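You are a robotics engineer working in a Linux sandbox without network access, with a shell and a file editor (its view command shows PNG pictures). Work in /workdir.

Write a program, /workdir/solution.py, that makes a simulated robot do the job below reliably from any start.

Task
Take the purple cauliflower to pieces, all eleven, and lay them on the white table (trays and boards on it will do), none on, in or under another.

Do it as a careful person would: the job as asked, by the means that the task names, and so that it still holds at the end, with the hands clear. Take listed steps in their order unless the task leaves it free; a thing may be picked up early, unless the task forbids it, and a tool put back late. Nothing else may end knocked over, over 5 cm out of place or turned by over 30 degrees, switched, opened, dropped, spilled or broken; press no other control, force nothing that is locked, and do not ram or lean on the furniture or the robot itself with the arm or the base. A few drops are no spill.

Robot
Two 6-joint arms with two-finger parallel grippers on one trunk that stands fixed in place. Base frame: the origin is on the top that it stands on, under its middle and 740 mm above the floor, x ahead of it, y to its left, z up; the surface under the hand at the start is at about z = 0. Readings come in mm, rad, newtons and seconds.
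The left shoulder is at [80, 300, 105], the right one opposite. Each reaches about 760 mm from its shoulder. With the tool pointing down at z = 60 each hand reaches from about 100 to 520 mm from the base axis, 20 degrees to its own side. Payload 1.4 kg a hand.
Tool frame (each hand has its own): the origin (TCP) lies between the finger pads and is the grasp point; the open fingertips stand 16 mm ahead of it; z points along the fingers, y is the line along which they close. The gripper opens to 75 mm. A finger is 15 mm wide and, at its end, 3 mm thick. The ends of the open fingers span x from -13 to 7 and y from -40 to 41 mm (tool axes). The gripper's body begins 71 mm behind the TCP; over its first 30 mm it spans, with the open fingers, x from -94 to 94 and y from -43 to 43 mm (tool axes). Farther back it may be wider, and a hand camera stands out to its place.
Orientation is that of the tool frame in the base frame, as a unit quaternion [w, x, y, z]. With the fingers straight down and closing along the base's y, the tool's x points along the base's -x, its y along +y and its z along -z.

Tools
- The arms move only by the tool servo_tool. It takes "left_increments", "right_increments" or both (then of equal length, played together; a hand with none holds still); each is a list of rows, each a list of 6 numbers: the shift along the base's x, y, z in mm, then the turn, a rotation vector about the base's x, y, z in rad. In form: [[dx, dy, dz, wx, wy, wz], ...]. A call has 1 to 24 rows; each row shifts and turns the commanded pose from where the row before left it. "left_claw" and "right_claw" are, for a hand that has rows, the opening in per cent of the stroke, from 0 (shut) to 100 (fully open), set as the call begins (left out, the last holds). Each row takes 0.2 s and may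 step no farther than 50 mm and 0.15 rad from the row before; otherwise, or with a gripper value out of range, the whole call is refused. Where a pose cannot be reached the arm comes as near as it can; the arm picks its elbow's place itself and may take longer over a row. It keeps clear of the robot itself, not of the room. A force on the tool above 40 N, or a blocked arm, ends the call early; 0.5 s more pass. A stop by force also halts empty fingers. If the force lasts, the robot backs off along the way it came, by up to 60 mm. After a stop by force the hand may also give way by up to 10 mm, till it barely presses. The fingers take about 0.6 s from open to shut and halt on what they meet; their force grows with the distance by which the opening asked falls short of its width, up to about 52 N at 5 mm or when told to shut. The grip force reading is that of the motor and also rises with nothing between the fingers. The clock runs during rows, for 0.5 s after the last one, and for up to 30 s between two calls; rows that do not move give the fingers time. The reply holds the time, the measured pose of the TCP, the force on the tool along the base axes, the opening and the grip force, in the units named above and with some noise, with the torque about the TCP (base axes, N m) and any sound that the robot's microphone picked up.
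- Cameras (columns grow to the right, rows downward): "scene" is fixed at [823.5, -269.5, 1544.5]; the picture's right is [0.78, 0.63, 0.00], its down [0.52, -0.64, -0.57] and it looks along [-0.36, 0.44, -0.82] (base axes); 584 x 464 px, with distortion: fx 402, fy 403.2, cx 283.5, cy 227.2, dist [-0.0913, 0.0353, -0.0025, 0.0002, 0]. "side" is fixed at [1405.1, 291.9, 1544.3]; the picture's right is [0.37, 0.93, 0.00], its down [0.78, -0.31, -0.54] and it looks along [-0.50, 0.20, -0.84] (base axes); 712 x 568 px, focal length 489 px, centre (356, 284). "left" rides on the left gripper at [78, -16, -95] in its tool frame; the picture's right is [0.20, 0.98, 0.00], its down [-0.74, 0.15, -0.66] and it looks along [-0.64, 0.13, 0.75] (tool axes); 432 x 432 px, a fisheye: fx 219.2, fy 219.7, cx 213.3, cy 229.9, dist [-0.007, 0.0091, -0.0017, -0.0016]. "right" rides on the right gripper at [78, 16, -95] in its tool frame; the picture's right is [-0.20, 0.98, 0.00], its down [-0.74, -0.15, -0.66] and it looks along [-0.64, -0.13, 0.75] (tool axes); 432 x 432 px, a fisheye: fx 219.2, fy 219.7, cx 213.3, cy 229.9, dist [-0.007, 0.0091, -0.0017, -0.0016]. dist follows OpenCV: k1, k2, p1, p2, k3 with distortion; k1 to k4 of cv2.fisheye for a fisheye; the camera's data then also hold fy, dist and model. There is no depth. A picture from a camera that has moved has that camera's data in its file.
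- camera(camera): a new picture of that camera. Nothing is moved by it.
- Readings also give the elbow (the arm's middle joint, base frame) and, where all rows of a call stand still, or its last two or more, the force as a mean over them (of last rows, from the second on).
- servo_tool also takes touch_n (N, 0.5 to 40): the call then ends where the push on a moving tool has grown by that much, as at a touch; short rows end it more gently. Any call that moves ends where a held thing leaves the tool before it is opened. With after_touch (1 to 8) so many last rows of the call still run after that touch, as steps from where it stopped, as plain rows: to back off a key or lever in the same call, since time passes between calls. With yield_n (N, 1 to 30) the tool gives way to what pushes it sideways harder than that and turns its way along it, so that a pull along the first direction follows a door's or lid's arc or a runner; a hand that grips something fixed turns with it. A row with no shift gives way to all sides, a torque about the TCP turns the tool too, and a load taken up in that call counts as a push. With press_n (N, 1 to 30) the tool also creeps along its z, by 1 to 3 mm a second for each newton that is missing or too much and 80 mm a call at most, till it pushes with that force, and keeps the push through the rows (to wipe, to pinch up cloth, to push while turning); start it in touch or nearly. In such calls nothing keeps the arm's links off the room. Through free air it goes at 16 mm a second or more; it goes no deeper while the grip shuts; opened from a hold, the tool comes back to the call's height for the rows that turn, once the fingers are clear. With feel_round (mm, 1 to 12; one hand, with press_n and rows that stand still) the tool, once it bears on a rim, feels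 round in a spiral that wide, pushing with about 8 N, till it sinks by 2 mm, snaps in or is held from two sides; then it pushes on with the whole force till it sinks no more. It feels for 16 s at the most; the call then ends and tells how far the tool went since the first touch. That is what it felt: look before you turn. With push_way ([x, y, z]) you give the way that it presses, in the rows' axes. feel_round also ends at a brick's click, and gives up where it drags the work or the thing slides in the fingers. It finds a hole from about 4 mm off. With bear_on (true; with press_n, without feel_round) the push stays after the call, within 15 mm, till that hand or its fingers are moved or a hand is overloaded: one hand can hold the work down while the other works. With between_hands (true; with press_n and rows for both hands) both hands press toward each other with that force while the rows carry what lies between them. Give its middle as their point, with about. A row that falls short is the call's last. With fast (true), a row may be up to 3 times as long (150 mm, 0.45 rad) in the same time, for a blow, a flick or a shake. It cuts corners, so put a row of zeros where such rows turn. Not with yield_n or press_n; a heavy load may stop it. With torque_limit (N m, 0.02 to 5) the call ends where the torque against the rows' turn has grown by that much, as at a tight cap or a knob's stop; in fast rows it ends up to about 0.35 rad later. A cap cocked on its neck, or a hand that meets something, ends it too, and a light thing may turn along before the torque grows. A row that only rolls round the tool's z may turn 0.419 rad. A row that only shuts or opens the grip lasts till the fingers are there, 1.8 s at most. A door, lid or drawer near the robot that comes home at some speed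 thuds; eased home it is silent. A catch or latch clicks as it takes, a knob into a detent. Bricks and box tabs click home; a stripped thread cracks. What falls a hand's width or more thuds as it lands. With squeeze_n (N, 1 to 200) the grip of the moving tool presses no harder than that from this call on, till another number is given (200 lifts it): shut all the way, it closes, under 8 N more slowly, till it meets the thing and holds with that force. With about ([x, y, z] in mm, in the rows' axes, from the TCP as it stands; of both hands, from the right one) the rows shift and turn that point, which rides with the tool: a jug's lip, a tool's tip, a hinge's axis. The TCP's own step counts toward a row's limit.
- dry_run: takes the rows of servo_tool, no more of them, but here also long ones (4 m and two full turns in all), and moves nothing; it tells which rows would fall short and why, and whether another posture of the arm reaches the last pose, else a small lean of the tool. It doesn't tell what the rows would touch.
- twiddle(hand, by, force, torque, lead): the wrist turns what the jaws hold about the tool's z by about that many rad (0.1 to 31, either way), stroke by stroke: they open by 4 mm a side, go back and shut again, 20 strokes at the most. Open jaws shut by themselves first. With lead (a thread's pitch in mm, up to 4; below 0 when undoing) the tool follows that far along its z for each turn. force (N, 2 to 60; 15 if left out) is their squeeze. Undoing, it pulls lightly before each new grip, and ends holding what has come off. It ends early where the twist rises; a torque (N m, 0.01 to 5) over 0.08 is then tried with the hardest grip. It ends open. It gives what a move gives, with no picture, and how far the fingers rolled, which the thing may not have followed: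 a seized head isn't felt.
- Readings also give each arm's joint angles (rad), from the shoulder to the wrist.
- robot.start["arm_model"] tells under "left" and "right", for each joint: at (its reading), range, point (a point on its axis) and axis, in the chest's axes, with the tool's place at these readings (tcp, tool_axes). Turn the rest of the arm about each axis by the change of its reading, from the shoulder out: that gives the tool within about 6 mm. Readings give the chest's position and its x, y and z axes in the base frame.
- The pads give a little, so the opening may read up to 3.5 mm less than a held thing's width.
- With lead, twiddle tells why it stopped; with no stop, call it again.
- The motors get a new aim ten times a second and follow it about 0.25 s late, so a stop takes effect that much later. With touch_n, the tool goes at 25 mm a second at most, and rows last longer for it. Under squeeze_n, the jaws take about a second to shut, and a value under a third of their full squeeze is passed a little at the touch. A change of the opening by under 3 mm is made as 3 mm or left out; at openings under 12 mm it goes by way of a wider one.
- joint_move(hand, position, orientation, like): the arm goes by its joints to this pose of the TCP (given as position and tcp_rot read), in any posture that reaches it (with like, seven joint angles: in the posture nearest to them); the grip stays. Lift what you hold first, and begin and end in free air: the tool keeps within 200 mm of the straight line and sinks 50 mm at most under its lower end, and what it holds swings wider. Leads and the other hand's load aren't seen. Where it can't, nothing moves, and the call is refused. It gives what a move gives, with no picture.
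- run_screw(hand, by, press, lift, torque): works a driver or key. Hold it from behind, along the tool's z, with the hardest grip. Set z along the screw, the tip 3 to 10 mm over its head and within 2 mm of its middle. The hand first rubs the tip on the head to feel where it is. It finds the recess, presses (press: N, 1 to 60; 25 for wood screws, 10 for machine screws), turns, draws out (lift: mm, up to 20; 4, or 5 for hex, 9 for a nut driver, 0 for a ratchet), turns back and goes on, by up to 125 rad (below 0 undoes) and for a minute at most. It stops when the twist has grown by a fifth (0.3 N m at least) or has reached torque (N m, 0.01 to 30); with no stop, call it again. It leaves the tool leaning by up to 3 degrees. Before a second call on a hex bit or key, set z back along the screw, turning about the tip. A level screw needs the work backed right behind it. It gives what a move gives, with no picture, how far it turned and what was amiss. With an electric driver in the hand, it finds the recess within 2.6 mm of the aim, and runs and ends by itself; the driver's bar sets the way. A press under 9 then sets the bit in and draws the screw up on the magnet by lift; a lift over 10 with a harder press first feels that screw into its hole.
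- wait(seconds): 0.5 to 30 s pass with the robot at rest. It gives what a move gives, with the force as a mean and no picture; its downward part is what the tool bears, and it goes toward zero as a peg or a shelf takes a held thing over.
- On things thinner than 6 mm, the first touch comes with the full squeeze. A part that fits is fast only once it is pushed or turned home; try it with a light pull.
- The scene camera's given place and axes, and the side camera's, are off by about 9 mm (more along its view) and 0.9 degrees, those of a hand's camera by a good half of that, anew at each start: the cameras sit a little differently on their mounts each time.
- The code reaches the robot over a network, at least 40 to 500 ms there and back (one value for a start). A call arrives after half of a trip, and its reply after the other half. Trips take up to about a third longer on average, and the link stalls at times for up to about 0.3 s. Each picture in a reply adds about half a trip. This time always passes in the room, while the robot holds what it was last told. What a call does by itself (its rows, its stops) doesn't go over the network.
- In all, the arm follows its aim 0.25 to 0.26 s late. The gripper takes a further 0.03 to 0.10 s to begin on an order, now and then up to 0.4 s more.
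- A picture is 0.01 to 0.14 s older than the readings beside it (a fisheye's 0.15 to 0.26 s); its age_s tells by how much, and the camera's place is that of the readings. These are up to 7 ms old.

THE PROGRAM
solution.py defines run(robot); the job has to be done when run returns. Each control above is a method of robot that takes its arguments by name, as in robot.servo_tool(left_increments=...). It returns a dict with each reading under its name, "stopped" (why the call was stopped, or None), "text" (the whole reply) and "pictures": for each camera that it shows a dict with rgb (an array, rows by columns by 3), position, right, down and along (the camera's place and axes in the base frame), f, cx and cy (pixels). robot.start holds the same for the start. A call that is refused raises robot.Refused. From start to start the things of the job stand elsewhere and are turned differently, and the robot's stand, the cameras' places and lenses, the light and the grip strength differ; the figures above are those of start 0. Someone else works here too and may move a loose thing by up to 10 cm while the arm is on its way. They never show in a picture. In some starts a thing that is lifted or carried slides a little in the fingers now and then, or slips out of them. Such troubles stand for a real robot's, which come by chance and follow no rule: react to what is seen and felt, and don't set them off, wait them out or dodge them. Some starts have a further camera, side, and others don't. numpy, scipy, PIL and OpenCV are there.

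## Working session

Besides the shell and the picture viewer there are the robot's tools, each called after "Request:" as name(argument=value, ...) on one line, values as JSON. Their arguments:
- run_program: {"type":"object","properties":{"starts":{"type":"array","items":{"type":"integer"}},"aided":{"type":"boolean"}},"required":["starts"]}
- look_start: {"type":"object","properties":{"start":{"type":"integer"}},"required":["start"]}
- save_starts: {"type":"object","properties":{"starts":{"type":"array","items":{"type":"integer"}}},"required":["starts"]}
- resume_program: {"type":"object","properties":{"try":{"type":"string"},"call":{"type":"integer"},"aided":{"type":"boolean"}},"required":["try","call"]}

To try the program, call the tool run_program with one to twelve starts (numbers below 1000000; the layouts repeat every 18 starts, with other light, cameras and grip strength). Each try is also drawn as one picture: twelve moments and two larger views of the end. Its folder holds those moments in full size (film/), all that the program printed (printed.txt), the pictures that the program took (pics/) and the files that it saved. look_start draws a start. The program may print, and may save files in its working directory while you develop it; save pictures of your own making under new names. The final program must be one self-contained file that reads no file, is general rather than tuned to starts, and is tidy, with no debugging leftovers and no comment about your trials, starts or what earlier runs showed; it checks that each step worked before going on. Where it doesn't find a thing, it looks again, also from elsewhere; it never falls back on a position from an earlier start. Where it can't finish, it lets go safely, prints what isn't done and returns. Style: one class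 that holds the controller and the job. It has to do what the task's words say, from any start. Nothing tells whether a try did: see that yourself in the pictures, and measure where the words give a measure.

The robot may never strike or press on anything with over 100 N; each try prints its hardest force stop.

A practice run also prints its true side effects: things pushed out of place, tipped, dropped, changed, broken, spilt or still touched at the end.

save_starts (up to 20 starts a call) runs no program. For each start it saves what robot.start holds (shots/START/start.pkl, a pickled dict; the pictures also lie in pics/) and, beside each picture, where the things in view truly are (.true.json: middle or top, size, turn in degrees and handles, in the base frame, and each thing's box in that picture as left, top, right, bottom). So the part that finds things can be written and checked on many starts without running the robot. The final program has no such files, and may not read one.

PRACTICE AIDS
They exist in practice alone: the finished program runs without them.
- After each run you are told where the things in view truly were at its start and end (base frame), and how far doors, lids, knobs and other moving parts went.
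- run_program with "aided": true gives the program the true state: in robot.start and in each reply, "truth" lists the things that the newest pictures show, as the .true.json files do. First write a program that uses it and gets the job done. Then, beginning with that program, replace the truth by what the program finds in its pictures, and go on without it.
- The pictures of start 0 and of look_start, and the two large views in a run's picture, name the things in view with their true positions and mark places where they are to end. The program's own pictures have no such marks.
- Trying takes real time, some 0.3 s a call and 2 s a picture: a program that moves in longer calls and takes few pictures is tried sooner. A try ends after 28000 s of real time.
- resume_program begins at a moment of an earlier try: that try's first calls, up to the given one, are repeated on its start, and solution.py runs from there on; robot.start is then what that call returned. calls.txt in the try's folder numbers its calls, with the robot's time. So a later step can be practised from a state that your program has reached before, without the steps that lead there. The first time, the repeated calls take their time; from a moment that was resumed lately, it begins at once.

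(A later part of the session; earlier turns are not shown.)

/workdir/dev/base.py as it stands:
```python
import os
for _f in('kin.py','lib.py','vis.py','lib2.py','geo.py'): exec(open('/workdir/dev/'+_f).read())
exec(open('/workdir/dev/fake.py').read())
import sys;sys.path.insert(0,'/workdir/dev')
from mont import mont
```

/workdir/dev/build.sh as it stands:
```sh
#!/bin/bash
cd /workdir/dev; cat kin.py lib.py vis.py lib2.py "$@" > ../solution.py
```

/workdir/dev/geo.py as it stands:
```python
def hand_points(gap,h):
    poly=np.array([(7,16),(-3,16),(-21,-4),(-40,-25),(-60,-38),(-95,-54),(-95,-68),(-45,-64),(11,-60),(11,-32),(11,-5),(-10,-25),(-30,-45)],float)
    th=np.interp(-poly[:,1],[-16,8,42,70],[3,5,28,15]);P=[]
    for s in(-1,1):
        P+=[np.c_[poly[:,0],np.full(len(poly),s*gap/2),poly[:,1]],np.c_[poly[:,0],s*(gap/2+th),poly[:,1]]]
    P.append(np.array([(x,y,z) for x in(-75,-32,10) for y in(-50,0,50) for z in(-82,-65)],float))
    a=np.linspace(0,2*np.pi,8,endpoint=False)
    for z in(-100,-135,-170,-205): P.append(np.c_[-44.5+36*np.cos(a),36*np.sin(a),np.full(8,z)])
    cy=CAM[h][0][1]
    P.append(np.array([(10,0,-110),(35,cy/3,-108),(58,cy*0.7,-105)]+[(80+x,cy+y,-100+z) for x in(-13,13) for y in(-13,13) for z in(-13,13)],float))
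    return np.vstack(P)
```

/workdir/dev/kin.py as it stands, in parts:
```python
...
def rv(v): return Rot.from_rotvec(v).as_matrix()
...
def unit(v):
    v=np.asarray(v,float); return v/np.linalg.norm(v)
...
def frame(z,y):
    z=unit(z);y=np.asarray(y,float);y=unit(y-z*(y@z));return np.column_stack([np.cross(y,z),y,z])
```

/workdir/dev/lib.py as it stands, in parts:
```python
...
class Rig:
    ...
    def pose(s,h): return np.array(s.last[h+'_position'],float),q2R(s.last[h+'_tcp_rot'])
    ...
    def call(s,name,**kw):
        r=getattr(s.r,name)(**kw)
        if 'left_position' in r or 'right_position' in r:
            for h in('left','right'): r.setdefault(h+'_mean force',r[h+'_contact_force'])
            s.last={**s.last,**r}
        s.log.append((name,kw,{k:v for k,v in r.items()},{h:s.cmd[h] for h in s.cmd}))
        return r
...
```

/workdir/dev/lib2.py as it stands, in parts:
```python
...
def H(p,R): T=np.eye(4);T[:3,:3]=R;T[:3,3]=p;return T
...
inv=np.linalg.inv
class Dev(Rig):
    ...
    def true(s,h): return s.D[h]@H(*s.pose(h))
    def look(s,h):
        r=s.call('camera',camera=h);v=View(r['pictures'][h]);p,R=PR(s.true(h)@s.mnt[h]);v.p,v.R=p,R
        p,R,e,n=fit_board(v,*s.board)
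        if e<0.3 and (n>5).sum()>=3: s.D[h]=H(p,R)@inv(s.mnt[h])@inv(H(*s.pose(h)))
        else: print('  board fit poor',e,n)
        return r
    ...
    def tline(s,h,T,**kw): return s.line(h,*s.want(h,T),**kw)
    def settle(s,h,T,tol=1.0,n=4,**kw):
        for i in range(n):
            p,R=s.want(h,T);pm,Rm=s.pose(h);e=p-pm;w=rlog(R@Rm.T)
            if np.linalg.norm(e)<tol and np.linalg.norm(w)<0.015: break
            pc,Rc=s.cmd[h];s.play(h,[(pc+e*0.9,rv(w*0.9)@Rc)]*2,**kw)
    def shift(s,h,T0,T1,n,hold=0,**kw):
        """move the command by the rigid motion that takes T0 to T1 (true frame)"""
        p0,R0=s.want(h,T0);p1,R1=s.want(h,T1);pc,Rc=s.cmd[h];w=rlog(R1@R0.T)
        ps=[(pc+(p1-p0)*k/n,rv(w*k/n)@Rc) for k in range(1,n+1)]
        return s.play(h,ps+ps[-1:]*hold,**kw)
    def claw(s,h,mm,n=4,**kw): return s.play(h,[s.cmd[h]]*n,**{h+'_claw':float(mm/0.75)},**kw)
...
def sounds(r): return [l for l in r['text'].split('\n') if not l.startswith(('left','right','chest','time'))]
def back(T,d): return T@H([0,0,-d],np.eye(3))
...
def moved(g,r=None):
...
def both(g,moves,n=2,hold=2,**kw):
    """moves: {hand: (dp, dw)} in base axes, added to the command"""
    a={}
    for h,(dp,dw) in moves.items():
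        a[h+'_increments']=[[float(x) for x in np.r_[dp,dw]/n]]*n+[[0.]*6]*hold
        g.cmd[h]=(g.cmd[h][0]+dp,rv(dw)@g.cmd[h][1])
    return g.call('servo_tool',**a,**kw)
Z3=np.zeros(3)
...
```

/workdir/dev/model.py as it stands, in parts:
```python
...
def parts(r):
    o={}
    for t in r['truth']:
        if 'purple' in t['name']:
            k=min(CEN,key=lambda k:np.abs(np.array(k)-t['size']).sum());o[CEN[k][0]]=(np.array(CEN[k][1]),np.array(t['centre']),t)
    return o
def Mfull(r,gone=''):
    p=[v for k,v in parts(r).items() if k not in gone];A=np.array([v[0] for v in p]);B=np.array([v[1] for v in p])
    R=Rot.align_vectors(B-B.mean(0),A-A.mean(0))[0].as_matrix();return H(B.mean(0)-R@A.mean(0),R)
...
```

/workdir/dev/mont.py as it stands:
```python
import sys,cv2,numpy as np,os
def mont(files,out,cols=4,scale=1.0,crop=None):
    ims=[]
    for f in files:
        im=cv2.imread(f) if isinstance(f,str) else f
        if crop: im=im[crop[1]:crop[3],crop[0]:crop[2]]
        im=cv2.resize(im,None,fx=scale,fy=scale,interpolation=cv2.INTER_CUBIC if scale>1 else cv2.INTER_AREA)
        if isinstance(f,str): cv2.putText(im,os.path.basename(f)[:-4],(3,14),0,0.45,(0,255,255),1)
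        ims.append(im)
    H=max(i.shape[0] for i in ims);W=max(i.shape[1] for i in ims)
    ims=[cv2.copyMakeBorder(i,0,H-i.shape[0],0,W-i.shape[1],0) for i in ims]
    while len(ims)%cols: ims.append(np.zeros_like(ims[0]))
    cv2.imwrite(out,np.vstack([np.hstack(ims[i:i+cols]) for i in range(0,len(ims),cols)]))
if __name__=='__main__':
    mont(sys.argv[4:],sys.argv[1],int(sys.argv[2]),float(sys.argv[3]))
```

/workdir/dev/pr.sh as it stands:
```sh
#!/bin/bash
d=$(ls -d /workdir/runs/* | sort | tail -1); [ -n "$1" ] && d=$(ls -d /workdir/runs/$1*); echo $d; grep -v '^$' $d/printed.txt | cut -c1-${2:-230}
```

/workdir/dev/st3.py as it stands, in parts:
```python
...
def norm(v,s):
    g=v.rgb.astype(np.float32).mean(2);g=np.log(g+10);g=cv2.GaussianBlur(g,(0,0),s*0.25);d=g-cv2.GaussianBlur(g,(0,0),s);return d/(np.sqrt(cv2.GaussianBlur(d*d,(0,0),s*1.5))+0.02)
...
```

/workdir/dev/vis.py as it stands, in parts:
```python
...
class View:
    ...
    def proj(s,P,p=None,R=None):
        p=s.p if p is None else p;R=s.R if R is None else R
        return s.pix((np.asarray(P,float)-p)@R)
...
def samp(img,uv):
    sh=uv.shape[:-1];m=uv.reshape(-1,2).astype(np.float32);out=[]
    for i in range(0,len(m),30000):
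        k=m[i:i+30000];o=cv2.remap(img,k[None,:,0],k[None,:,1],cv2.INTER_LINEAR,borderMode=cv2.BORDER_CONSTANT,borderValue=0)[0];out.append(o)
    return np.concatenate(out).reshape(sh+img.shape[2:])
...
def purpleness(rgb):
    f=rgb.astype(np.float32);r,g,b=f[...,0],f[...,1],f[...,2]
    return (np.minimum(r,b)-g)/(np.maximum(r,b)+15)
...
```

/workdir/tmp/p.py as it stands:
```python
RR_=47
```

View /workdir/tmp/m.png

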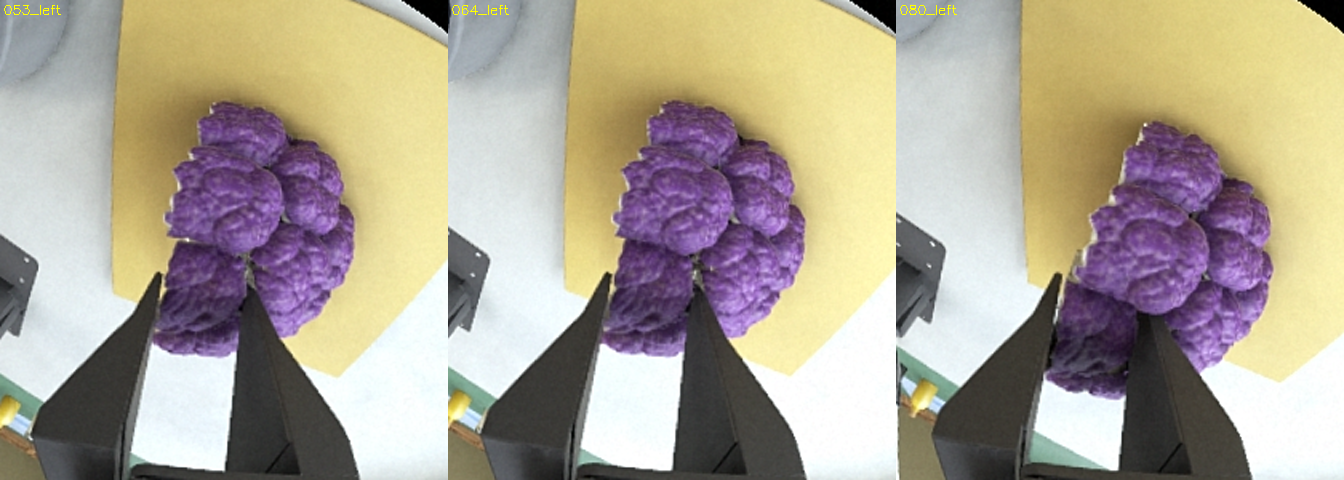

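```bash
cd /workdir; cat > dev/e31.py <<'E'
def run(robot):
    g=Dev(robot,'/workdir/dev/s2_Drim.pkl');M=g.M;h='left';up=np.array([0,0,1.])
    def st(t,r):
        c=g.call('camera',camera='scene');Mc=Mfull(c,'D');P=parts(c)
        T=inv(Mc)@g.true(h);gp=r['left_finger_gap']
        print(t,(T@[2,gp/2,16,1])[:3],'z',T[:3,2].round(2).tolist(),'g %.1f/%.0f'%(gp,r['left_gripper_force']),'F',M[:3,:3].T@r['left_mean force'],'M',(g.true(h)[:3,:3].T@r['left_moment']).round(2).tolist(),(inv(Mc)@np.r_[P['D'][1],1])[:3]-P['D'][0] if 'D' in P else '',P['D'][2]['tilt'] if 'D' in P else '',(inv(M)@Mc)[:2,3].round(),sounds(r))
    r=g.claw(h,0,10,squeeze_n=SQ);st('sq',r)
    r=both(g,{h:(Z3,M[:3,0]*TILT)},n=4);st('tilt',r)
    def push(P):
        F=up@g.last['left_mean force'];return both(g,{h:(-up*np.clip((P-F)*1.0,-3,5),Z3)},n=1)
    for k in range(3): r=push(PUSH)
    st('push',r)
    y=g.true(h)[:3,1];a=0
    for b in [.1,0,-.1,0,.15,0,-.15,0,.2,0.1,0,-.1,-.2,-0.1,0,0.15,0.3,0.15,0,-.15,-.3]:
        z=g.pose(h)[1][:,2];w=y*(b-a);a=b
        r=both(g,{h:((np.eye(3)-rv(w))@(z*16)-up*np.clip(PUSH-up@g.last['left_mean force'],-2,3),w)},n=2,hold=2);st('wig %.2f'%b,r)
        if 'pop' in r['text']: break
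    moved(g,g.call('camera',camera=h))
    print('\n'*2500)
E
echo "SQ=7;TILT=0.3;PUSH=15" > tmp/p.py; dev/build.sh model.py ../tmp/p.py e31.py
```

```text
(no output)
```

Request:
resume_program(try="052_start2", call=33, aided=true)

```text
start 2: the program ran to its end; ended at 77 s after 51 calls; force stops 0; side effects: floret p4 is still touched; floret p5 is still touched; picture: runs/054_start2/film.png
truly, at the start (base frame, mm): white table top [345.0, -31.0, 0.0], turned 90.0 degrees; purple cauliflower middle [202.0, -36.0, 31.0], turned 114.0 degrees; purple floret middle [177.0, 21.0, 30.0], turned 114.0 degrees; purple floret middle [183.0, 11.0, 55.0], turned 114.0 degrees; purple floret middle [193.0, -13.0, 71.0], turned 114.0 degrees; purple floret middle [213.0, 0.0, 56.0], turned 114.0 degrees; purple floret middle [228.0, 3.0, 32.0], turned 114.0 degrees; purple floret middle [210.0, -35.0, 67.0], turned 114.0 degrees; purple floret middle [234.0, -23.0, 38.0], turned 114.0 degrees; purple floret middle [213.0, -52.0, 55.0], turned 114.0 degrees; purple floret middle [231.0, -44.0, 35.0], turned 114.0 degrees; yellow parts board middle [210.0, -9.0, 6.0], turned -66.0 degrees; crank knob middle [305.0, -250.0, -222.0], turned 90.0 degrees; grinding ring middle [310.0, 195.0, -231.0], turned -90.0 degrees; green hopper middle [395.0, -140.0, -220.0], turned -90.0 degrees; bearing wheel middle [220.0, 195.0, -233.0], turned -90.0 degrees
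truly, at the end (base frame, mm): white table top [345.0, -31.0, 0.0], turned 90.0 degrees; purple cauliflower middle [190.0, -63.0, 31.0], turned 131.0 degrees; purple floret middle [150.0, -16.0, 30.0], turned 131.0 degrees; purple floret middle [158.0, -24.0, 55.0], turned 131.0 degrees; purple floret middle [176.0, -10.0, 33.0], turned 131.0 degrees; purple floret middle [174.0, -44.0, 71.0], turned 131.0 degrees; purple floret middle [190.0, -26.0, 56.0], turned 131.0 degrees; purple floret middle [204.0, -19.0, 32.0], turned 131.0 degrees; purple floret middle [197.0, -60.0, 67.0], turned 131.0 degrees; purple floret middle [217.0, -42.0, 38.0], turned 131.0 degrees; purple floret middle [206.0, -76.0, 55.0], turned 131.0 degrees; purple floret middle [220.0, -64.0, 35.0], turned 131.0 degrees; yellow parts board middle [210.0, -10.0, 6.0], turned -66.0 degrees; catch drawer middle [235.0, 30.0, -222.0], turned -90.0 degrees; hopper lid middle [305.0, -85.0, -229.0], turned -90.0 degrees; crank middle [210.0, -166.0, -228.0], turned -90.0 degrees
```

```bash
cd /workdir; dev/pr.sh
```

```text
/workdir/runs/054_start2
sq [ 23.4 -36.6  68.1] z [-0.22, 0.14, -0.97] g 34.2/9 F [-0.9 -1.   5.4] M [-0.23, -0.02, 0.09] [ 0.  -0.1 -0.5] 1 [-3. -2.] []
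tilt [ 24.  -35.1  75.3] z [-0.16, 0.47, -0.87] g 14.4/1 F [ 0.7 -1.1  4.2] M [0.02, -0.02, -0.03] [ 0.4  0.2 -0.1] 0 [-10.   9.] ['stopped in row 6 (left hand): the held thing left the tool; the commanded pose is now the measured
push [ 25.8 -30.9  79.5] z [-0.16, 0.48, -0.86] g 0.4/0 F [-0.1 -3.4  9.7] M [-0.02, 0.03, -0.01] [ 0.1  0.  -0.1] 0 [-11.  12.] []
wig 0.10 [ 25.4 -31.2  79.8] z [-0.09, 0.48, -0.87] g 0.4/0 F [ 3.1 -1.3  7.6] M [0.02, -0.06, -0.02] [ 0.1 -0.3 -0.1] 0 [-12.  12.] []
wig 0.00 [ 25.6 -30.9  78.9] z [-0.17, 0.5, -0.85] g 0.4/1 F [ 0.6 -3.3 11.5] M [0.02, 0.01, 0.09] [ 0.1  0.7 -0.1] 0 [-12.  12.] []
wig -0.10 [ 25.7 -31.4  77.5] z [-0.25, 0.52, -0.82] g 0.6/1 F [ 2.1 -3.7 12.5] M [0.01, -0.0, 0.01] [-0.1  0.3 -0.1] 0 [-13.  13.] []
wig 0.00 [ 25.3 -32.1  78.1] z [-0.19, 0.53, -0.83] g 0.6/1 F [ 4.4 -1.9 10.6] M [0.06, -0.05, -0.02] [ 0.1  0.3 -0. ] 0 [-15.  14.] []
wig 0.15 [ 25.3 -31.9  79.8] z [-0.05, 0.5, -0.87] g 0.4/0 F [ 3.2 -3.1 12.8] M [0.02, -0.12, 0.01] [ 0.3 -0.  -1.1] 0 [-16.  15.] []
wig 0.00 [ 25.1 -31.4  78.2] z [-0.17, 0.52, -0.84] g 0.4/0 F [ 1.3 -3.9 15.7] M [0.02, 0.05, 0.04] [-0.6  0.4 -1.2] 0 [-16.  15.] []
wig -0.15 [ 25.1 -32.7  75.9] z [-0.3, 0.56, -0.77] g 0.6/2 F [ 3.3 -3.5 14.3] M [0.04, 0.05, 0.05] [ 0.2 -0.2 -0. ] 0 [-18.  17.] []
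wig 0.00 [ 25.2 -32.9  77.3] z [-0.18, 0.56, -0.81] g 0.4/0 F [ 3.  -1.4 11.8] M [0.08, -0.06, -0.0] [ 0.2 -0.5 -0.1] 0 [-24.  18.] []
wig 0.20 [ 25.3 -32.7  79.7] z [-0.01, 0.51, -0.86] g 0.2/0 F [ 2.  -2.2 13.5] M [0.08, -0.13, 0.04] [-0.5  0.1 -1.1] 0 [-24.  19.] []
wig 0.10 [ 25.1 -33.   78.3] z [-0.08, 0.53, -0.85] g 0.4/0 F [-0.1 -3.  16.5] M [0.0, -0.1, 0.03] [ 0.1  0.6 -1.1] 0 [-24.  19.] []
wig 0.00 [ 25.2 -33.7  77.1] z [-0.16, 0.55, -0.82] g 0.8/2 F [ 0.6 -3.  15.6] M [0.07, 0.01, 0.04] [ 0.5  0.  -1.1] 0 [-25.  19.] []
wig -0.10 [ 25.  -33.3  75.9] z [-0.25, 0.56, -0.79] g 0.8/2 F [ 1.4 -2.6 14. ] M [0.04, -0.02, 0.06] [ 0.3 -0.1 -1.2] 0 [-25.  19.] []
wig -0.20 [ 24.6 -33.9  74.7] z [-0.33, 0.59, -0.74] g 0.8/2 F [ 2.4 -2.4 13.6] M [0.02, -0.01, 0.06] [-0.1  0.  -0.1] 0 [-25.  20.] []
wig -0.10 [ 24.8 -33.3  75.4] z [-0.26, 0.58, -0.77] g 0.8/2 F [ 4.3 -0.8 11.9] M [0.08, -0.07, -0.01] [ 0.  -0.  -1.2] 0 [-26.  20.] []
wig 0.00 [ 24.7 -33.6  76.6] z [-0.17, 0.58, -0.79] g 0.8/2 F [ 4.  -2.4 13.3] M [0.09, -0.06, -0.06] [-0.6 -0.  -1. ] 0 [-26.  20.] []
wig 0.15 [ 24.9 -33.7  78.2] z [-0.05, 0.55, -0.84] g 0.8/2 F [ 2.7 -2.8 15.3] M [0.04, -0.12, 0.0] [ 0.2  0.2 -1. ] 0 [-26.  20.] []
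wig 0.30 [ 25.  -34.1  80.5] z [0.08, 0.5, -0.86] g 1.0/3 F [ 0.5 -2.7 16.3] M [0.08, -0.19, -0.0] [ 0.1  0.2 -1.1] 0 [-26.  20.] []
wig 0.15 [ 26.  -34.6  78.7] z [-0.03, 0.53, -0.85] g 0.0/43 F [-1.3 -3.4 17.4] M [0.06, -0.15, 0.08] [ 0.   0.2 -1.1] 0 [-26.  20.] []
wig 0.00 [ 25.6 -34.7  76.2] z [-0.16, 0.56, -0.82] g 0.0/44 F [ 0.9 -3.1 15.4] M [0.04, -0.07, 0.04] [-0.1 -0.2 -1.1] 0 [-26.  21.] []
wig -0.15 [ 25.1 -34.9  74. ] z [-0.28, 0.59, -0.76] g 0.0/43 F [ 2.9 -2.6 14.3] M [0.06, -0.05, 0.05] [ 0.7  0.1 -1.1] 0 [-26.  21.] []
wig -0.30 [ 26.8 -38.2  63.3] z [-0.39, 0.6, -0.7] g 0.0/43 F [ 2.5 -2.4 10.4] M [0.03, -0.02, 0.01] [ 0.4  0.3 -0.1] 0 [-27.  21.] []
   core [-21.   3.  19.] 131.0 0 10 odd: []
```

```bash
cd /workdir; cat > dev/e31.py <<'E'
def run(robot):
    g=Dev(robot,'/workdir/dev/s2_DE.pkl');M=g.M;h='left';up=np.array([0,0,1.])
    def st(t,r):
        c=g.call('camera',camera='scene');Mc=Mfull(c,'D');P=parts(c)
        T=inv(Mc)@g.true(h);gp=r['left_finger_gap']
        print(t,(T@[2,gp/2,16,1])[:3],'z',T[:3,2].round(2).tolist(),'g %.1f/%.0f'%(gp,r['left_gripper_force']),'F',(M[:3,:3].T@r['left_mean force']).round(),'M',(g.true(h)[:3,:3].T@r['left_moment']).round(2).tolist(),P['D'][2]['tilt'] if 'D' in P else '',(inv(M)@Mc)[:2,3].round(),' '.join(sounds(r))[:40])
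    a=np.radians(TILT);R=frame(-unit([0.2,-np.sin(a),np.cos(a)]),[0,-1,0]);tip2=np.array([26,-39,68.])
    G=M@H(tip2-R@[2,GAP/2+1.5,16],R)
    g.tline(h,back(G,25),hold=2,left_claw=GAP/0.75);g.settle(h,back(G,25));g.look(h);g.settle(h,back(G,20))
    g.shift(h,back(G,20),back(G,6),3,hold=2);g.settle(h,back(G,6),n=2)
    def push(P):
        F=up@g.last['left_mean force'];return both(g,{h:(-up*np.clip((P-F)*1.0,-3,4),Z3)},n=1)
    for k in range(5): r=push(6)
    st('down',r)
    if SQ: r=g.claw(h,0,10,squeeze_n=SQ);st('sq',r)
    for k in range(5): r=push(PUSH)
    st('push',r)
    y=g.true(h)[:3,1];a=0
    for b in [.1,-.1,.15,-.15,.2,0,-.2,0,.25,0,-.25,0,.3,0,-.3]:
        z=g.pose(h)[1][:,2];w=y*(b-a);a=b
        r=both(g,{h:((np.eye(3)-rv(w))@(z*16)-up*np.clip(PUSH-up@g.last['left_mean force'],-2,3),w)},n=3,hold=2);st('wig %.2f'%b,r)
        if 'pop' in r['text'] or r['stopped']: break
    moved(g,g.call('camera',camera=h))
    print('\n'*2500)
E
echo "SQ=7;TILT=16;PUSH=18;GAP=46" > tmp/p.py; dev/build.sh model.py ../tmp/p.py e31.py
```

```text
(no output)
```

Request:
resume_program(try="051_start2", call=14, aided=true)

```text
start 2: the program ran to its end; ended at 70 s after 58 calls; force stops 0; side effects: floret p4 is still touched; picture: runs/055_start2/film.png
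truly, at the start (base frame, mm): white table top [345.0, -31.0, 0.0], turned 90.0 degrees; purple cauliflower middle [202.0, -36.0, 31.0], turned 114.0 degrees; purple floret middle [177.0, 21.0, 30.0], turned 114.0 degrees; purple floret middle [183.0, 11.0, 55.0], turned 114.0 degrees; purple floret middle [193.0, -13.0, 71.0], turned 114.0 degrees; purple floret middle [213.0, 0.0, 56.0], turned 114.0 degrees; purple floret middle [228.0, 3.0, 32.0], turned 114.0 degrees; purple floret middle [210.0, -35.0, 67.0], turned 114.0 degrees; purple floret middle [234.0, -23.0, 38.0], turned 114.0 degrees; purple floret middle [213.0, -52.0, 55.0], turned 114.0 degrees; purple floret middle [231.0, -44.0, 35.0], turned 114.0 degrees; yellow parts board middle [210.0, -9.0, 6.0], turned -66.0 degrees; crank knob middle [305.0, -250.0, -222.0], turned 90.0 degrees; grinding ring middle [310.0, 195.0, -231.0], turned -90.0 degrees; green hopper middle [395.0, -140.0, -220.0], turned -90.0 degrees; bearing wheel middle [220.0, 195.0, -233.0], turned -90.0 degrees
truly, at the end (base frame, mm): white table top [345.0, -31.0, 0.0], turned 90.0 degrees; purple cauliflower middle [199.0, -73.0, 31.0], turned 126.0 degrees; purple floret middle [163.0, -23.0, 30.0], turned 126.0 degrees; purple floret middle [171.0, -31.0, 55.0], turned 126.0 degrees; purple floret middle [190.0, -18.0, 33.0], turned 126.0 degrees; purple floret middle [185.0, -52.0, 70.0], turned 126.0 degrees; purple floret middle [202.0, -36.0, 56.0], turned 126.0 degrees; purple floret middle [217.0, -30.0, 32.0], turned 126.0 degrees; purple floret middle [207.0, -70.0, 67.0], turned 126.0 degrees; purple floret middle [228.0, -54.0, 38.0], turned 126.0 degrees; purple floret middle [214.0, -87.0, 55.0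], turned 126.0 degrees; purple floret middle [229.0, -75.0, 35.0], turned 126.0 degrees; yellow parts board middle [210.0, -10.0, 6.0], turned -66.0 degrees; catch drawer middle [235.0, 30.0, -222.0], turned -90.0 degrees; hopper lid middle [305.0, -85.0, -229.0], turned -90.0 degrees; crank knob middle [305.0, -250.0, -222.0], turned 90.0 degrees
```

```bash
cd /workdir; dev/pr.sh; echo "SQ=7;TILT=28;PUSH=18;GAP=46" > tmp/p.py; dev/build.sh model.py ../tmp/p.py e31.py
```

```text
/workdir/runs/055_start2
down [ 32.3 -34.   75. ] z [-0.19, 0.28, -0.94] g 46.0/0 F [ 1. -2.  6.] M [-0.17, 0.03, -0.03] 0 [-4. -6.] 
sq [ 29.8 -27.   77.9] z [-0.18, 0.29, -0.94] g 0.0/29 F [ 0. -1.  2.] M [-0.04, 0.04, 0.02] 0 [-10.   6.] 
push [ 29.4 -26.9  76.3] z [-0.2, 0.3, -0.93] g 0.0/29 F [ 1. -3. 15.] M [-0.01, -0.03, 0.02] 0 [-11.   8.] 
wig 0.10 [ 29.6 -27.2  77.5] z [-0.13, 0.3, -0.95] g 0.0/29 F [ 4. -2. 14.] M [-0.04, -0.08, 0.03] 0 [-11.   8.] 
wig -0.10 [ 29.1 -27.2  74.8] z [-0.3, 0.33, -0.9] g 0.0/29 F [ 3. -3. 16.] M [-0.05, 0.04, 0.09] 0 [-11.   8.] 
wig 0.15 [ 29.6 -27.4  78.1] z [-0.09, 0.3, -0.95] g 0.0/29 F [ 3. -3. 16.] M [0.01, -0.13, 0.01] 0 [-14.   9.] 
wig -0.15 [ 29.2 -27.7  73.9] z [-0.35, 0.35, -0.87] g 0.0/29 F [ 4. -3. 17.] M [0.0, 0.04, 0.05] 0 [-14.  10.] 
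wig 0.20 [ 29.7 -28.4  78.2] z [-0.08, 0.32, -0.94] g 0.0/29 F [ 2. -3. 17.] M [0.03, -0.16, -0.06] 0 [-26.  14.] 
wig 0.00 [ 29.4 -29.   75.6] z [-0.24, 0.34, -0.91] g 0.0/29 F [ 1. -2. 17.] M [-0.04, -0.04, 0.04] 0 [-26.  14.] 
wig -0.20 [ 28.5 -29.5  72.9] z [-0.41, 0.39, -0.82] g 0.0/29 F [ 4. -2. 16.] M [-0.0, 0.01, 0.11] 0 [-26.  15.] 
wig 0.00 [ 29.2 -28.7  74.8] z [-0.26, 0.37, -0.89] g 0.0/29 F [ 4. -3. 17.] M [0.04, -0.07, 0.03] 0 [-27.  15.] 
wig 0.25 [ 29.6 -28.5  78.6] z [-0.04, 0.31, -0.95] g 0.0/28 F [ 1. -3. 19.] M [0.03, -0.23, -0.05] 0 [-27.  15.] 
wig 0.00 [ 29.3 -29.7  75.1] z [-0.25, 0.35, -0.9] g 0.0/29 F [ 1. -2. 18.] M [-0.01, -0.04, 0.04] 0 [-27.  15.] 
wig -0.25 [ 28.5 -29.8  72.2] z [-0.46, 0.4, -0.8] g 0.0/29 F [ 4. -2. 16.] M [0.02, -0.05, 0.08] 0 [-28.  16.] 
wig 0.00 [ 29.3 -29.7  74.7] z [-0.28, 0.39, -0.87] g 0.0/29 F [ 3. -2. 16.] M [0.03, -0.09, -0.04] 0 [-37.  17.] 
wig 0.30 [ 30.4 -29.6  79.1] z [-0.03, 0.33, -0.95] g 0.0/28 F [-0. -3. 20.] M [0.02, -0.25, -0.03] 0 [-37.  17.] 
wig 0.00 [ 29.1 -30.2  74.6] z [-0.27, 0.37, -0.89] g 0.0/29 F [ 1. -1. 17.] M [0.0, -0.04, 0.09] 0 [-37.  17.] 
wig -0.30 [ 27.9 -32.1  71.2] z [-0.51, 0.42, -0.75] g 0.0/29 F [ 3. -1. 14.] M [-0.01, -0.02, 0.1] 0 [-38.  17.] 
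   core [-33.  -1.  19.] 126.0 0 10 odd: []
```

Request:
resume_program(try="051_start2", call=14, aided=true)

```text
start 2: the program ran to its end; ended at 70 s after 57 calls; force stops 0; side effects: floret p4 is still touched; picture: runs/056_start2/film.png
truly, at the start (base frame, mm): white table top [345.0, -31.0, 0.0], turned 90.0 degrees; purple cauliflower middle [202.0, -36.0, 31.0], turned 114.0 degrees; purple floret middle [177.0, 21.0, 30.0], turned 114.0 degrees; purple floret middle [183.0, 11.0, 55.0], turned 114.0 degrees; purple floret middle [193.0, -13.0, 71.0], turned 114.0 degrees; purple floret middle [213.0, 0.0, 56.0], turned 114.0 degrees; purple floret middle [228.0, 3.0, 32.0], turned 114.0 degrees; purple floret middle [210.0, -35.0, 67.0], turned 114.0 degrees; purple floret middle [234.0, -23.0, 38.0], turned 114.0 degrees; purple floret middle [213.0, -52.0, 55.0], turned 114.0 degrees; purple floret middle [231.0, -44.0, 35.0], turned 114.0 degrees; yellow parts board middle [210.0, -9.0, 6.0], turned -66.0 degrees; crank knob middle [305.0, -250.0, -222.0], turned 90.0 degrees; grinding ring middle [310.0, 195.0, -231.0], turned -90.0 degrees; green hopper middle [395.0, -140.0, -220.0], turned -90.0 degrees; bearing wheel middle [220.0, 195.0, -233.0], turned -90.0 degrees
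truly, at the end (base frame, mm): white table top [345.0, -31.0, 0.0], turned 90.0 degrees; purple cauliflower middle [194.0, -66.0, 31.0], turned 120.0 degrees; purple floret middle [163.0, -12.0, 30.0], turned 120.0 degrees; purple floret middle [170.0, -21.0, 55.0], turned 120.0 degrees; purple floret middle [191.0, -10.0, 33.0], turned 120.0 degrees; purple floret middle [182.0, -44.0, 70.0], turned 120.0 degrees; purple floret middle [201.0, -29.0, 56.0], turned 120.0 degrees; purple floret middle [216.0, -25.0, 32.0], turned 120.0 degrees; purple floret middle [202.0, -64.0, 67.0], turned 120.0 degrees; purple floret middle [224.0, -50.0, 38.0], turned 120.0 degrees; purple floret middle [207.0, -81.0, 55.0], turned 120.0 degrees; purple floret middle [223.0, -72.0, 35.0], turned 120.0 degrees; yellow parts board middle [210.0, -10.0, 6.0], turned -66.0 degrees; catch drawer middle [235.0, 30.0, -222.0], turned -90.0 degrees; hopper lid middle [305.0, -85.0, -229.0], turned -90.0 degrees; crank knob middle [305.0, -250.0, -222.0], turned 90.0 degrees
```

```bash
cd /workdir; dev/pr.sh
```

```text
/workdir/runs/056_start2
down [ 29.8 -33.9  74.6] z [-0.19, 0.46, -0.87] g 45.8/0 F [-1. -2.  6.] M [-0.07, 0.0, 0.03] 0 [-3. -5.] 
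sq [ 31.5 -23.9  78.9] z [-0.17, 0.46, -0.87] g 0.0/43 F [-1. -1.  2.] M [0.0, 0.0, 0.01] 0 [-5.  1.] 
push [ 30.8 -24.1  76.4] z [-0.2, 0.49, -0.85] g 0.0/43 F [ 0. -4. 11.] M [0.0, -0.06, 0.02] 1 [-6.  2.] 
wig 0.10 [ 30.6 -25.1  77.6] z [-0.13, 0.5, -0.85] g 0.0/43 F [ 3. -3. 10.] M [-0.01, -0.08, 0.01] 1 [-6.  2.] 
wig -0.10 [ 30.5 -24.2  75.4] z [-0.28, 0.52, -0.81] g 0.0/43 F [ 2. -4. 13.] M [-0.02, 0.06, 0.03] 1 [-7.  3.] 
wig 0.15 [ 30.7 -26.   77.5] z [-0.11, 0.51, -0.86] g 0.0/43 F [ 2. -2. 11.] M [0.04, -0.14, -0.0] 1 [-12.   9.] 
wig -0.15 [ 30.2 -25.9  73.9] z [-0.35, 0.53, -0.77] g 0.0/43 F [ 2. -3. 14.] M [0.0, -0.02, 0.07] 0 [-13.   9.] 
wig 0.20 [ 30.9 -26.5  77.4] z [-0.09, 0.5, -0.86] g 0.0/43 F [ 1. -2. 14.] M [0.03, -0.14, -0.02] 0 [-19.  14.] 
wig 0.00 [ 30.4 -26.5  74.9] z [-0.25, 0.53, -0.81] g 0.0/43 F [-1. -3. 16.] M [-0.0, 0.02, 0.04] 0 [-19.  14.] 
wig -0.20 [ 30.  -26.8  72.8] z [-0.42, 0.55, -0.73] g 0.0/43 F [ 3. -3. 15.] M [0.0, -0.01, 0.06] 0 [-19.  15.] 
wig 0.00 [ 30.3 -26.3  74.3] z [-0.27, 0.54, -0.79] g 0.0/43 F [ 3. -3. 15.] M [0.06, -0.08, 0.0] 0 [-19.  15.] 
wig 0.25 [ 30.5 -26.1  77.5] z [-0.05, 0.51, -0.86] g 0.0/43 F [ 1. -4. 18.] M [0.08, -0.19, 0.01] 0 [-19.  15.] 
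wig 0.00 [ 30.2 -27.2  74.3] z [-0.25, 0.54, -0.8] g 0.0/43 F [ 1. -4. 19.] M [0.01, -0.02, 0.08] 0 [-20.  16.] 
wig -0.25 [ 30.3 -27.4  71.5] z [-0.46, 0.56, -0.69] g 0.0/43 F [ 4. -3. 16.] M [0.05, -0.02, 0.11] 0 [-20.  17.] 
wig 0.00 [ 30.4 -27.9  73.7] z [-0.28, 0.57, -0.77] g 0.0/43 F [ 3. -2. 15.] M [0.1, -0.09, -0.04] 0 [-26.  19.] 
wig 0.30 [ 31.2 -27.1  77.6] z [-0.03, 0.52, -0.85] g 0.0/43 F [-0. -4. 19.] M [0.11, -0.25, 0.03] 0 [-26.  19.] 
wig 0.00 [ 30.9 -28.3  73.9] z [-0.27, 0.55, -0.79] g 0.0/43 F [-0. -2. 18.] M [-0.01, -0.03, 0.1] 0 [-26.  20.] 
wig -0.30 [ 30.4 -29.7  70.4] z [-0.5, 0.57, -0.65] g 0.0/43 F [ 2. -2. 15.] M [0.03, -0.06, 0.05] 0 [-27.  20.] 
   core [-25.   0.  19.] 120.0 0 10 odd: []
```

```bash
mkdir -p /workdir/src; cd /workdir; cat > dev/mktab.py <<'E'
exec(open('/workdir/dev/base.py').read());exec(open('/workdir/dev/model.py').read())
d=pickle.load(open('/workdir/dev/dome.pkl','rb'));c0,D0,r0=d['c0'],d['D'],d['r']
vs=[]
for dd,(s,i,use,p,R) in zip(pickle.load(open('/workdir/dev/views_all.pkl','rb')),d['views']):
    v=View.__new__(View);v.__dict__=dd;v.p,v.R,v.use=p,R,use
    if use: vs.append(v)
n0=unit([np.cos(1.22),-np.sin(1.22)*.707,np.sin(1.22)*.707]);e1=unit(np.array([-1,0,0.])+n0*n0[0]);e2=np.cross(n0,e1)
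if e2[2]<0:e2=-e2
def rad(D):
    ang=np.degrees(np.arccos((D@n0).clip(-1,1)));a,b=D@e1,D@e2;k=ang/(np.hypot(a,b)+1e-9)
    return ndi.map_coordinates(r0,[(b*k+50)/0.6,(a*k+73)/0.6],order=1,mode='nearest')
st=0.5
TH,PH=np.meshgrid(np.arange(0+st/2,144,st),np.arange(90-st/2,0,-st))
t,p=np.radians(TH),np.radians(PH);D=np.stack([np.cos(t),-np.sin(t)*np.cos(p),np.sin(t)*np.sin(p)],-1)
R=rad(D);P=c0+D*R[...,None]
Ps=c0+D*cv2.GaussianBlur(R,(0,0),7)[...,None];N=np.cross(np.gradient(Ps,axis=1),np.gradient(Ps,axis=0));N/=np.linalg.norm(N,axis=-1,keepdims=True);N*=np.sign((N*D).sum(-1))[...,None]
S=0;W=0;PU=0;C=0
for v in vs:
    g=np.log(v.rgb.astype(np.float32).mean(2)+10);pu=purpleness(cv2.GaussianBlur(v.rgb,(0,0),0.7))
    m=cv2.morphologyEx((pu>0.1).astype(np.uint8),cv2.MORPH_CLOSE,np.ones((7,7))).astype(np.float32)
    lo=cv2.GaussianBlur(g*m,(0,0),14)/(cv2.GaussianBlur(m,(0,0),14)+1e-6)
    e=v.p-P;dist=np.linalg.norm(e,axis=-1);w=(np.clip((e*N).sum(-1)/dist-0.35,0,0.4)*np.minimum(1,(110/dist)**2))**2
    uv=v.proj(P);w=w*(uv.min(-1)>2)*(uv.max(-1)<429);mm=samp(m,uv)
    PU=PU+w*mm;C=C+w;S=S+w*(mm>0.99)*samp(g-lo,uv);W=W+w*(mm>0.99)
S=S/(W+1e-9);PU=PU/(C+1e-9)
pickle.dump(dict(R=R,S=S,PU=PU,W=W),open('/workdir/dev/tab.pkl','wb'))
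im=np.vstack([np.clip(128+S*300,0,255),PU*255,np.clip((R-50)*6.5,0,255),np.clip(W*150,0,255)]).astype(np.uint8)
cv2.imwrite('/workdir/tmp/m.png',cv2.resize(np.hstack([im[:360],im[360:]]),None,fx=2,fy=2))
print(S[PU>0.8].std())
E
python3 dev/mktab.py
```

```text
0.16763639604002972
```

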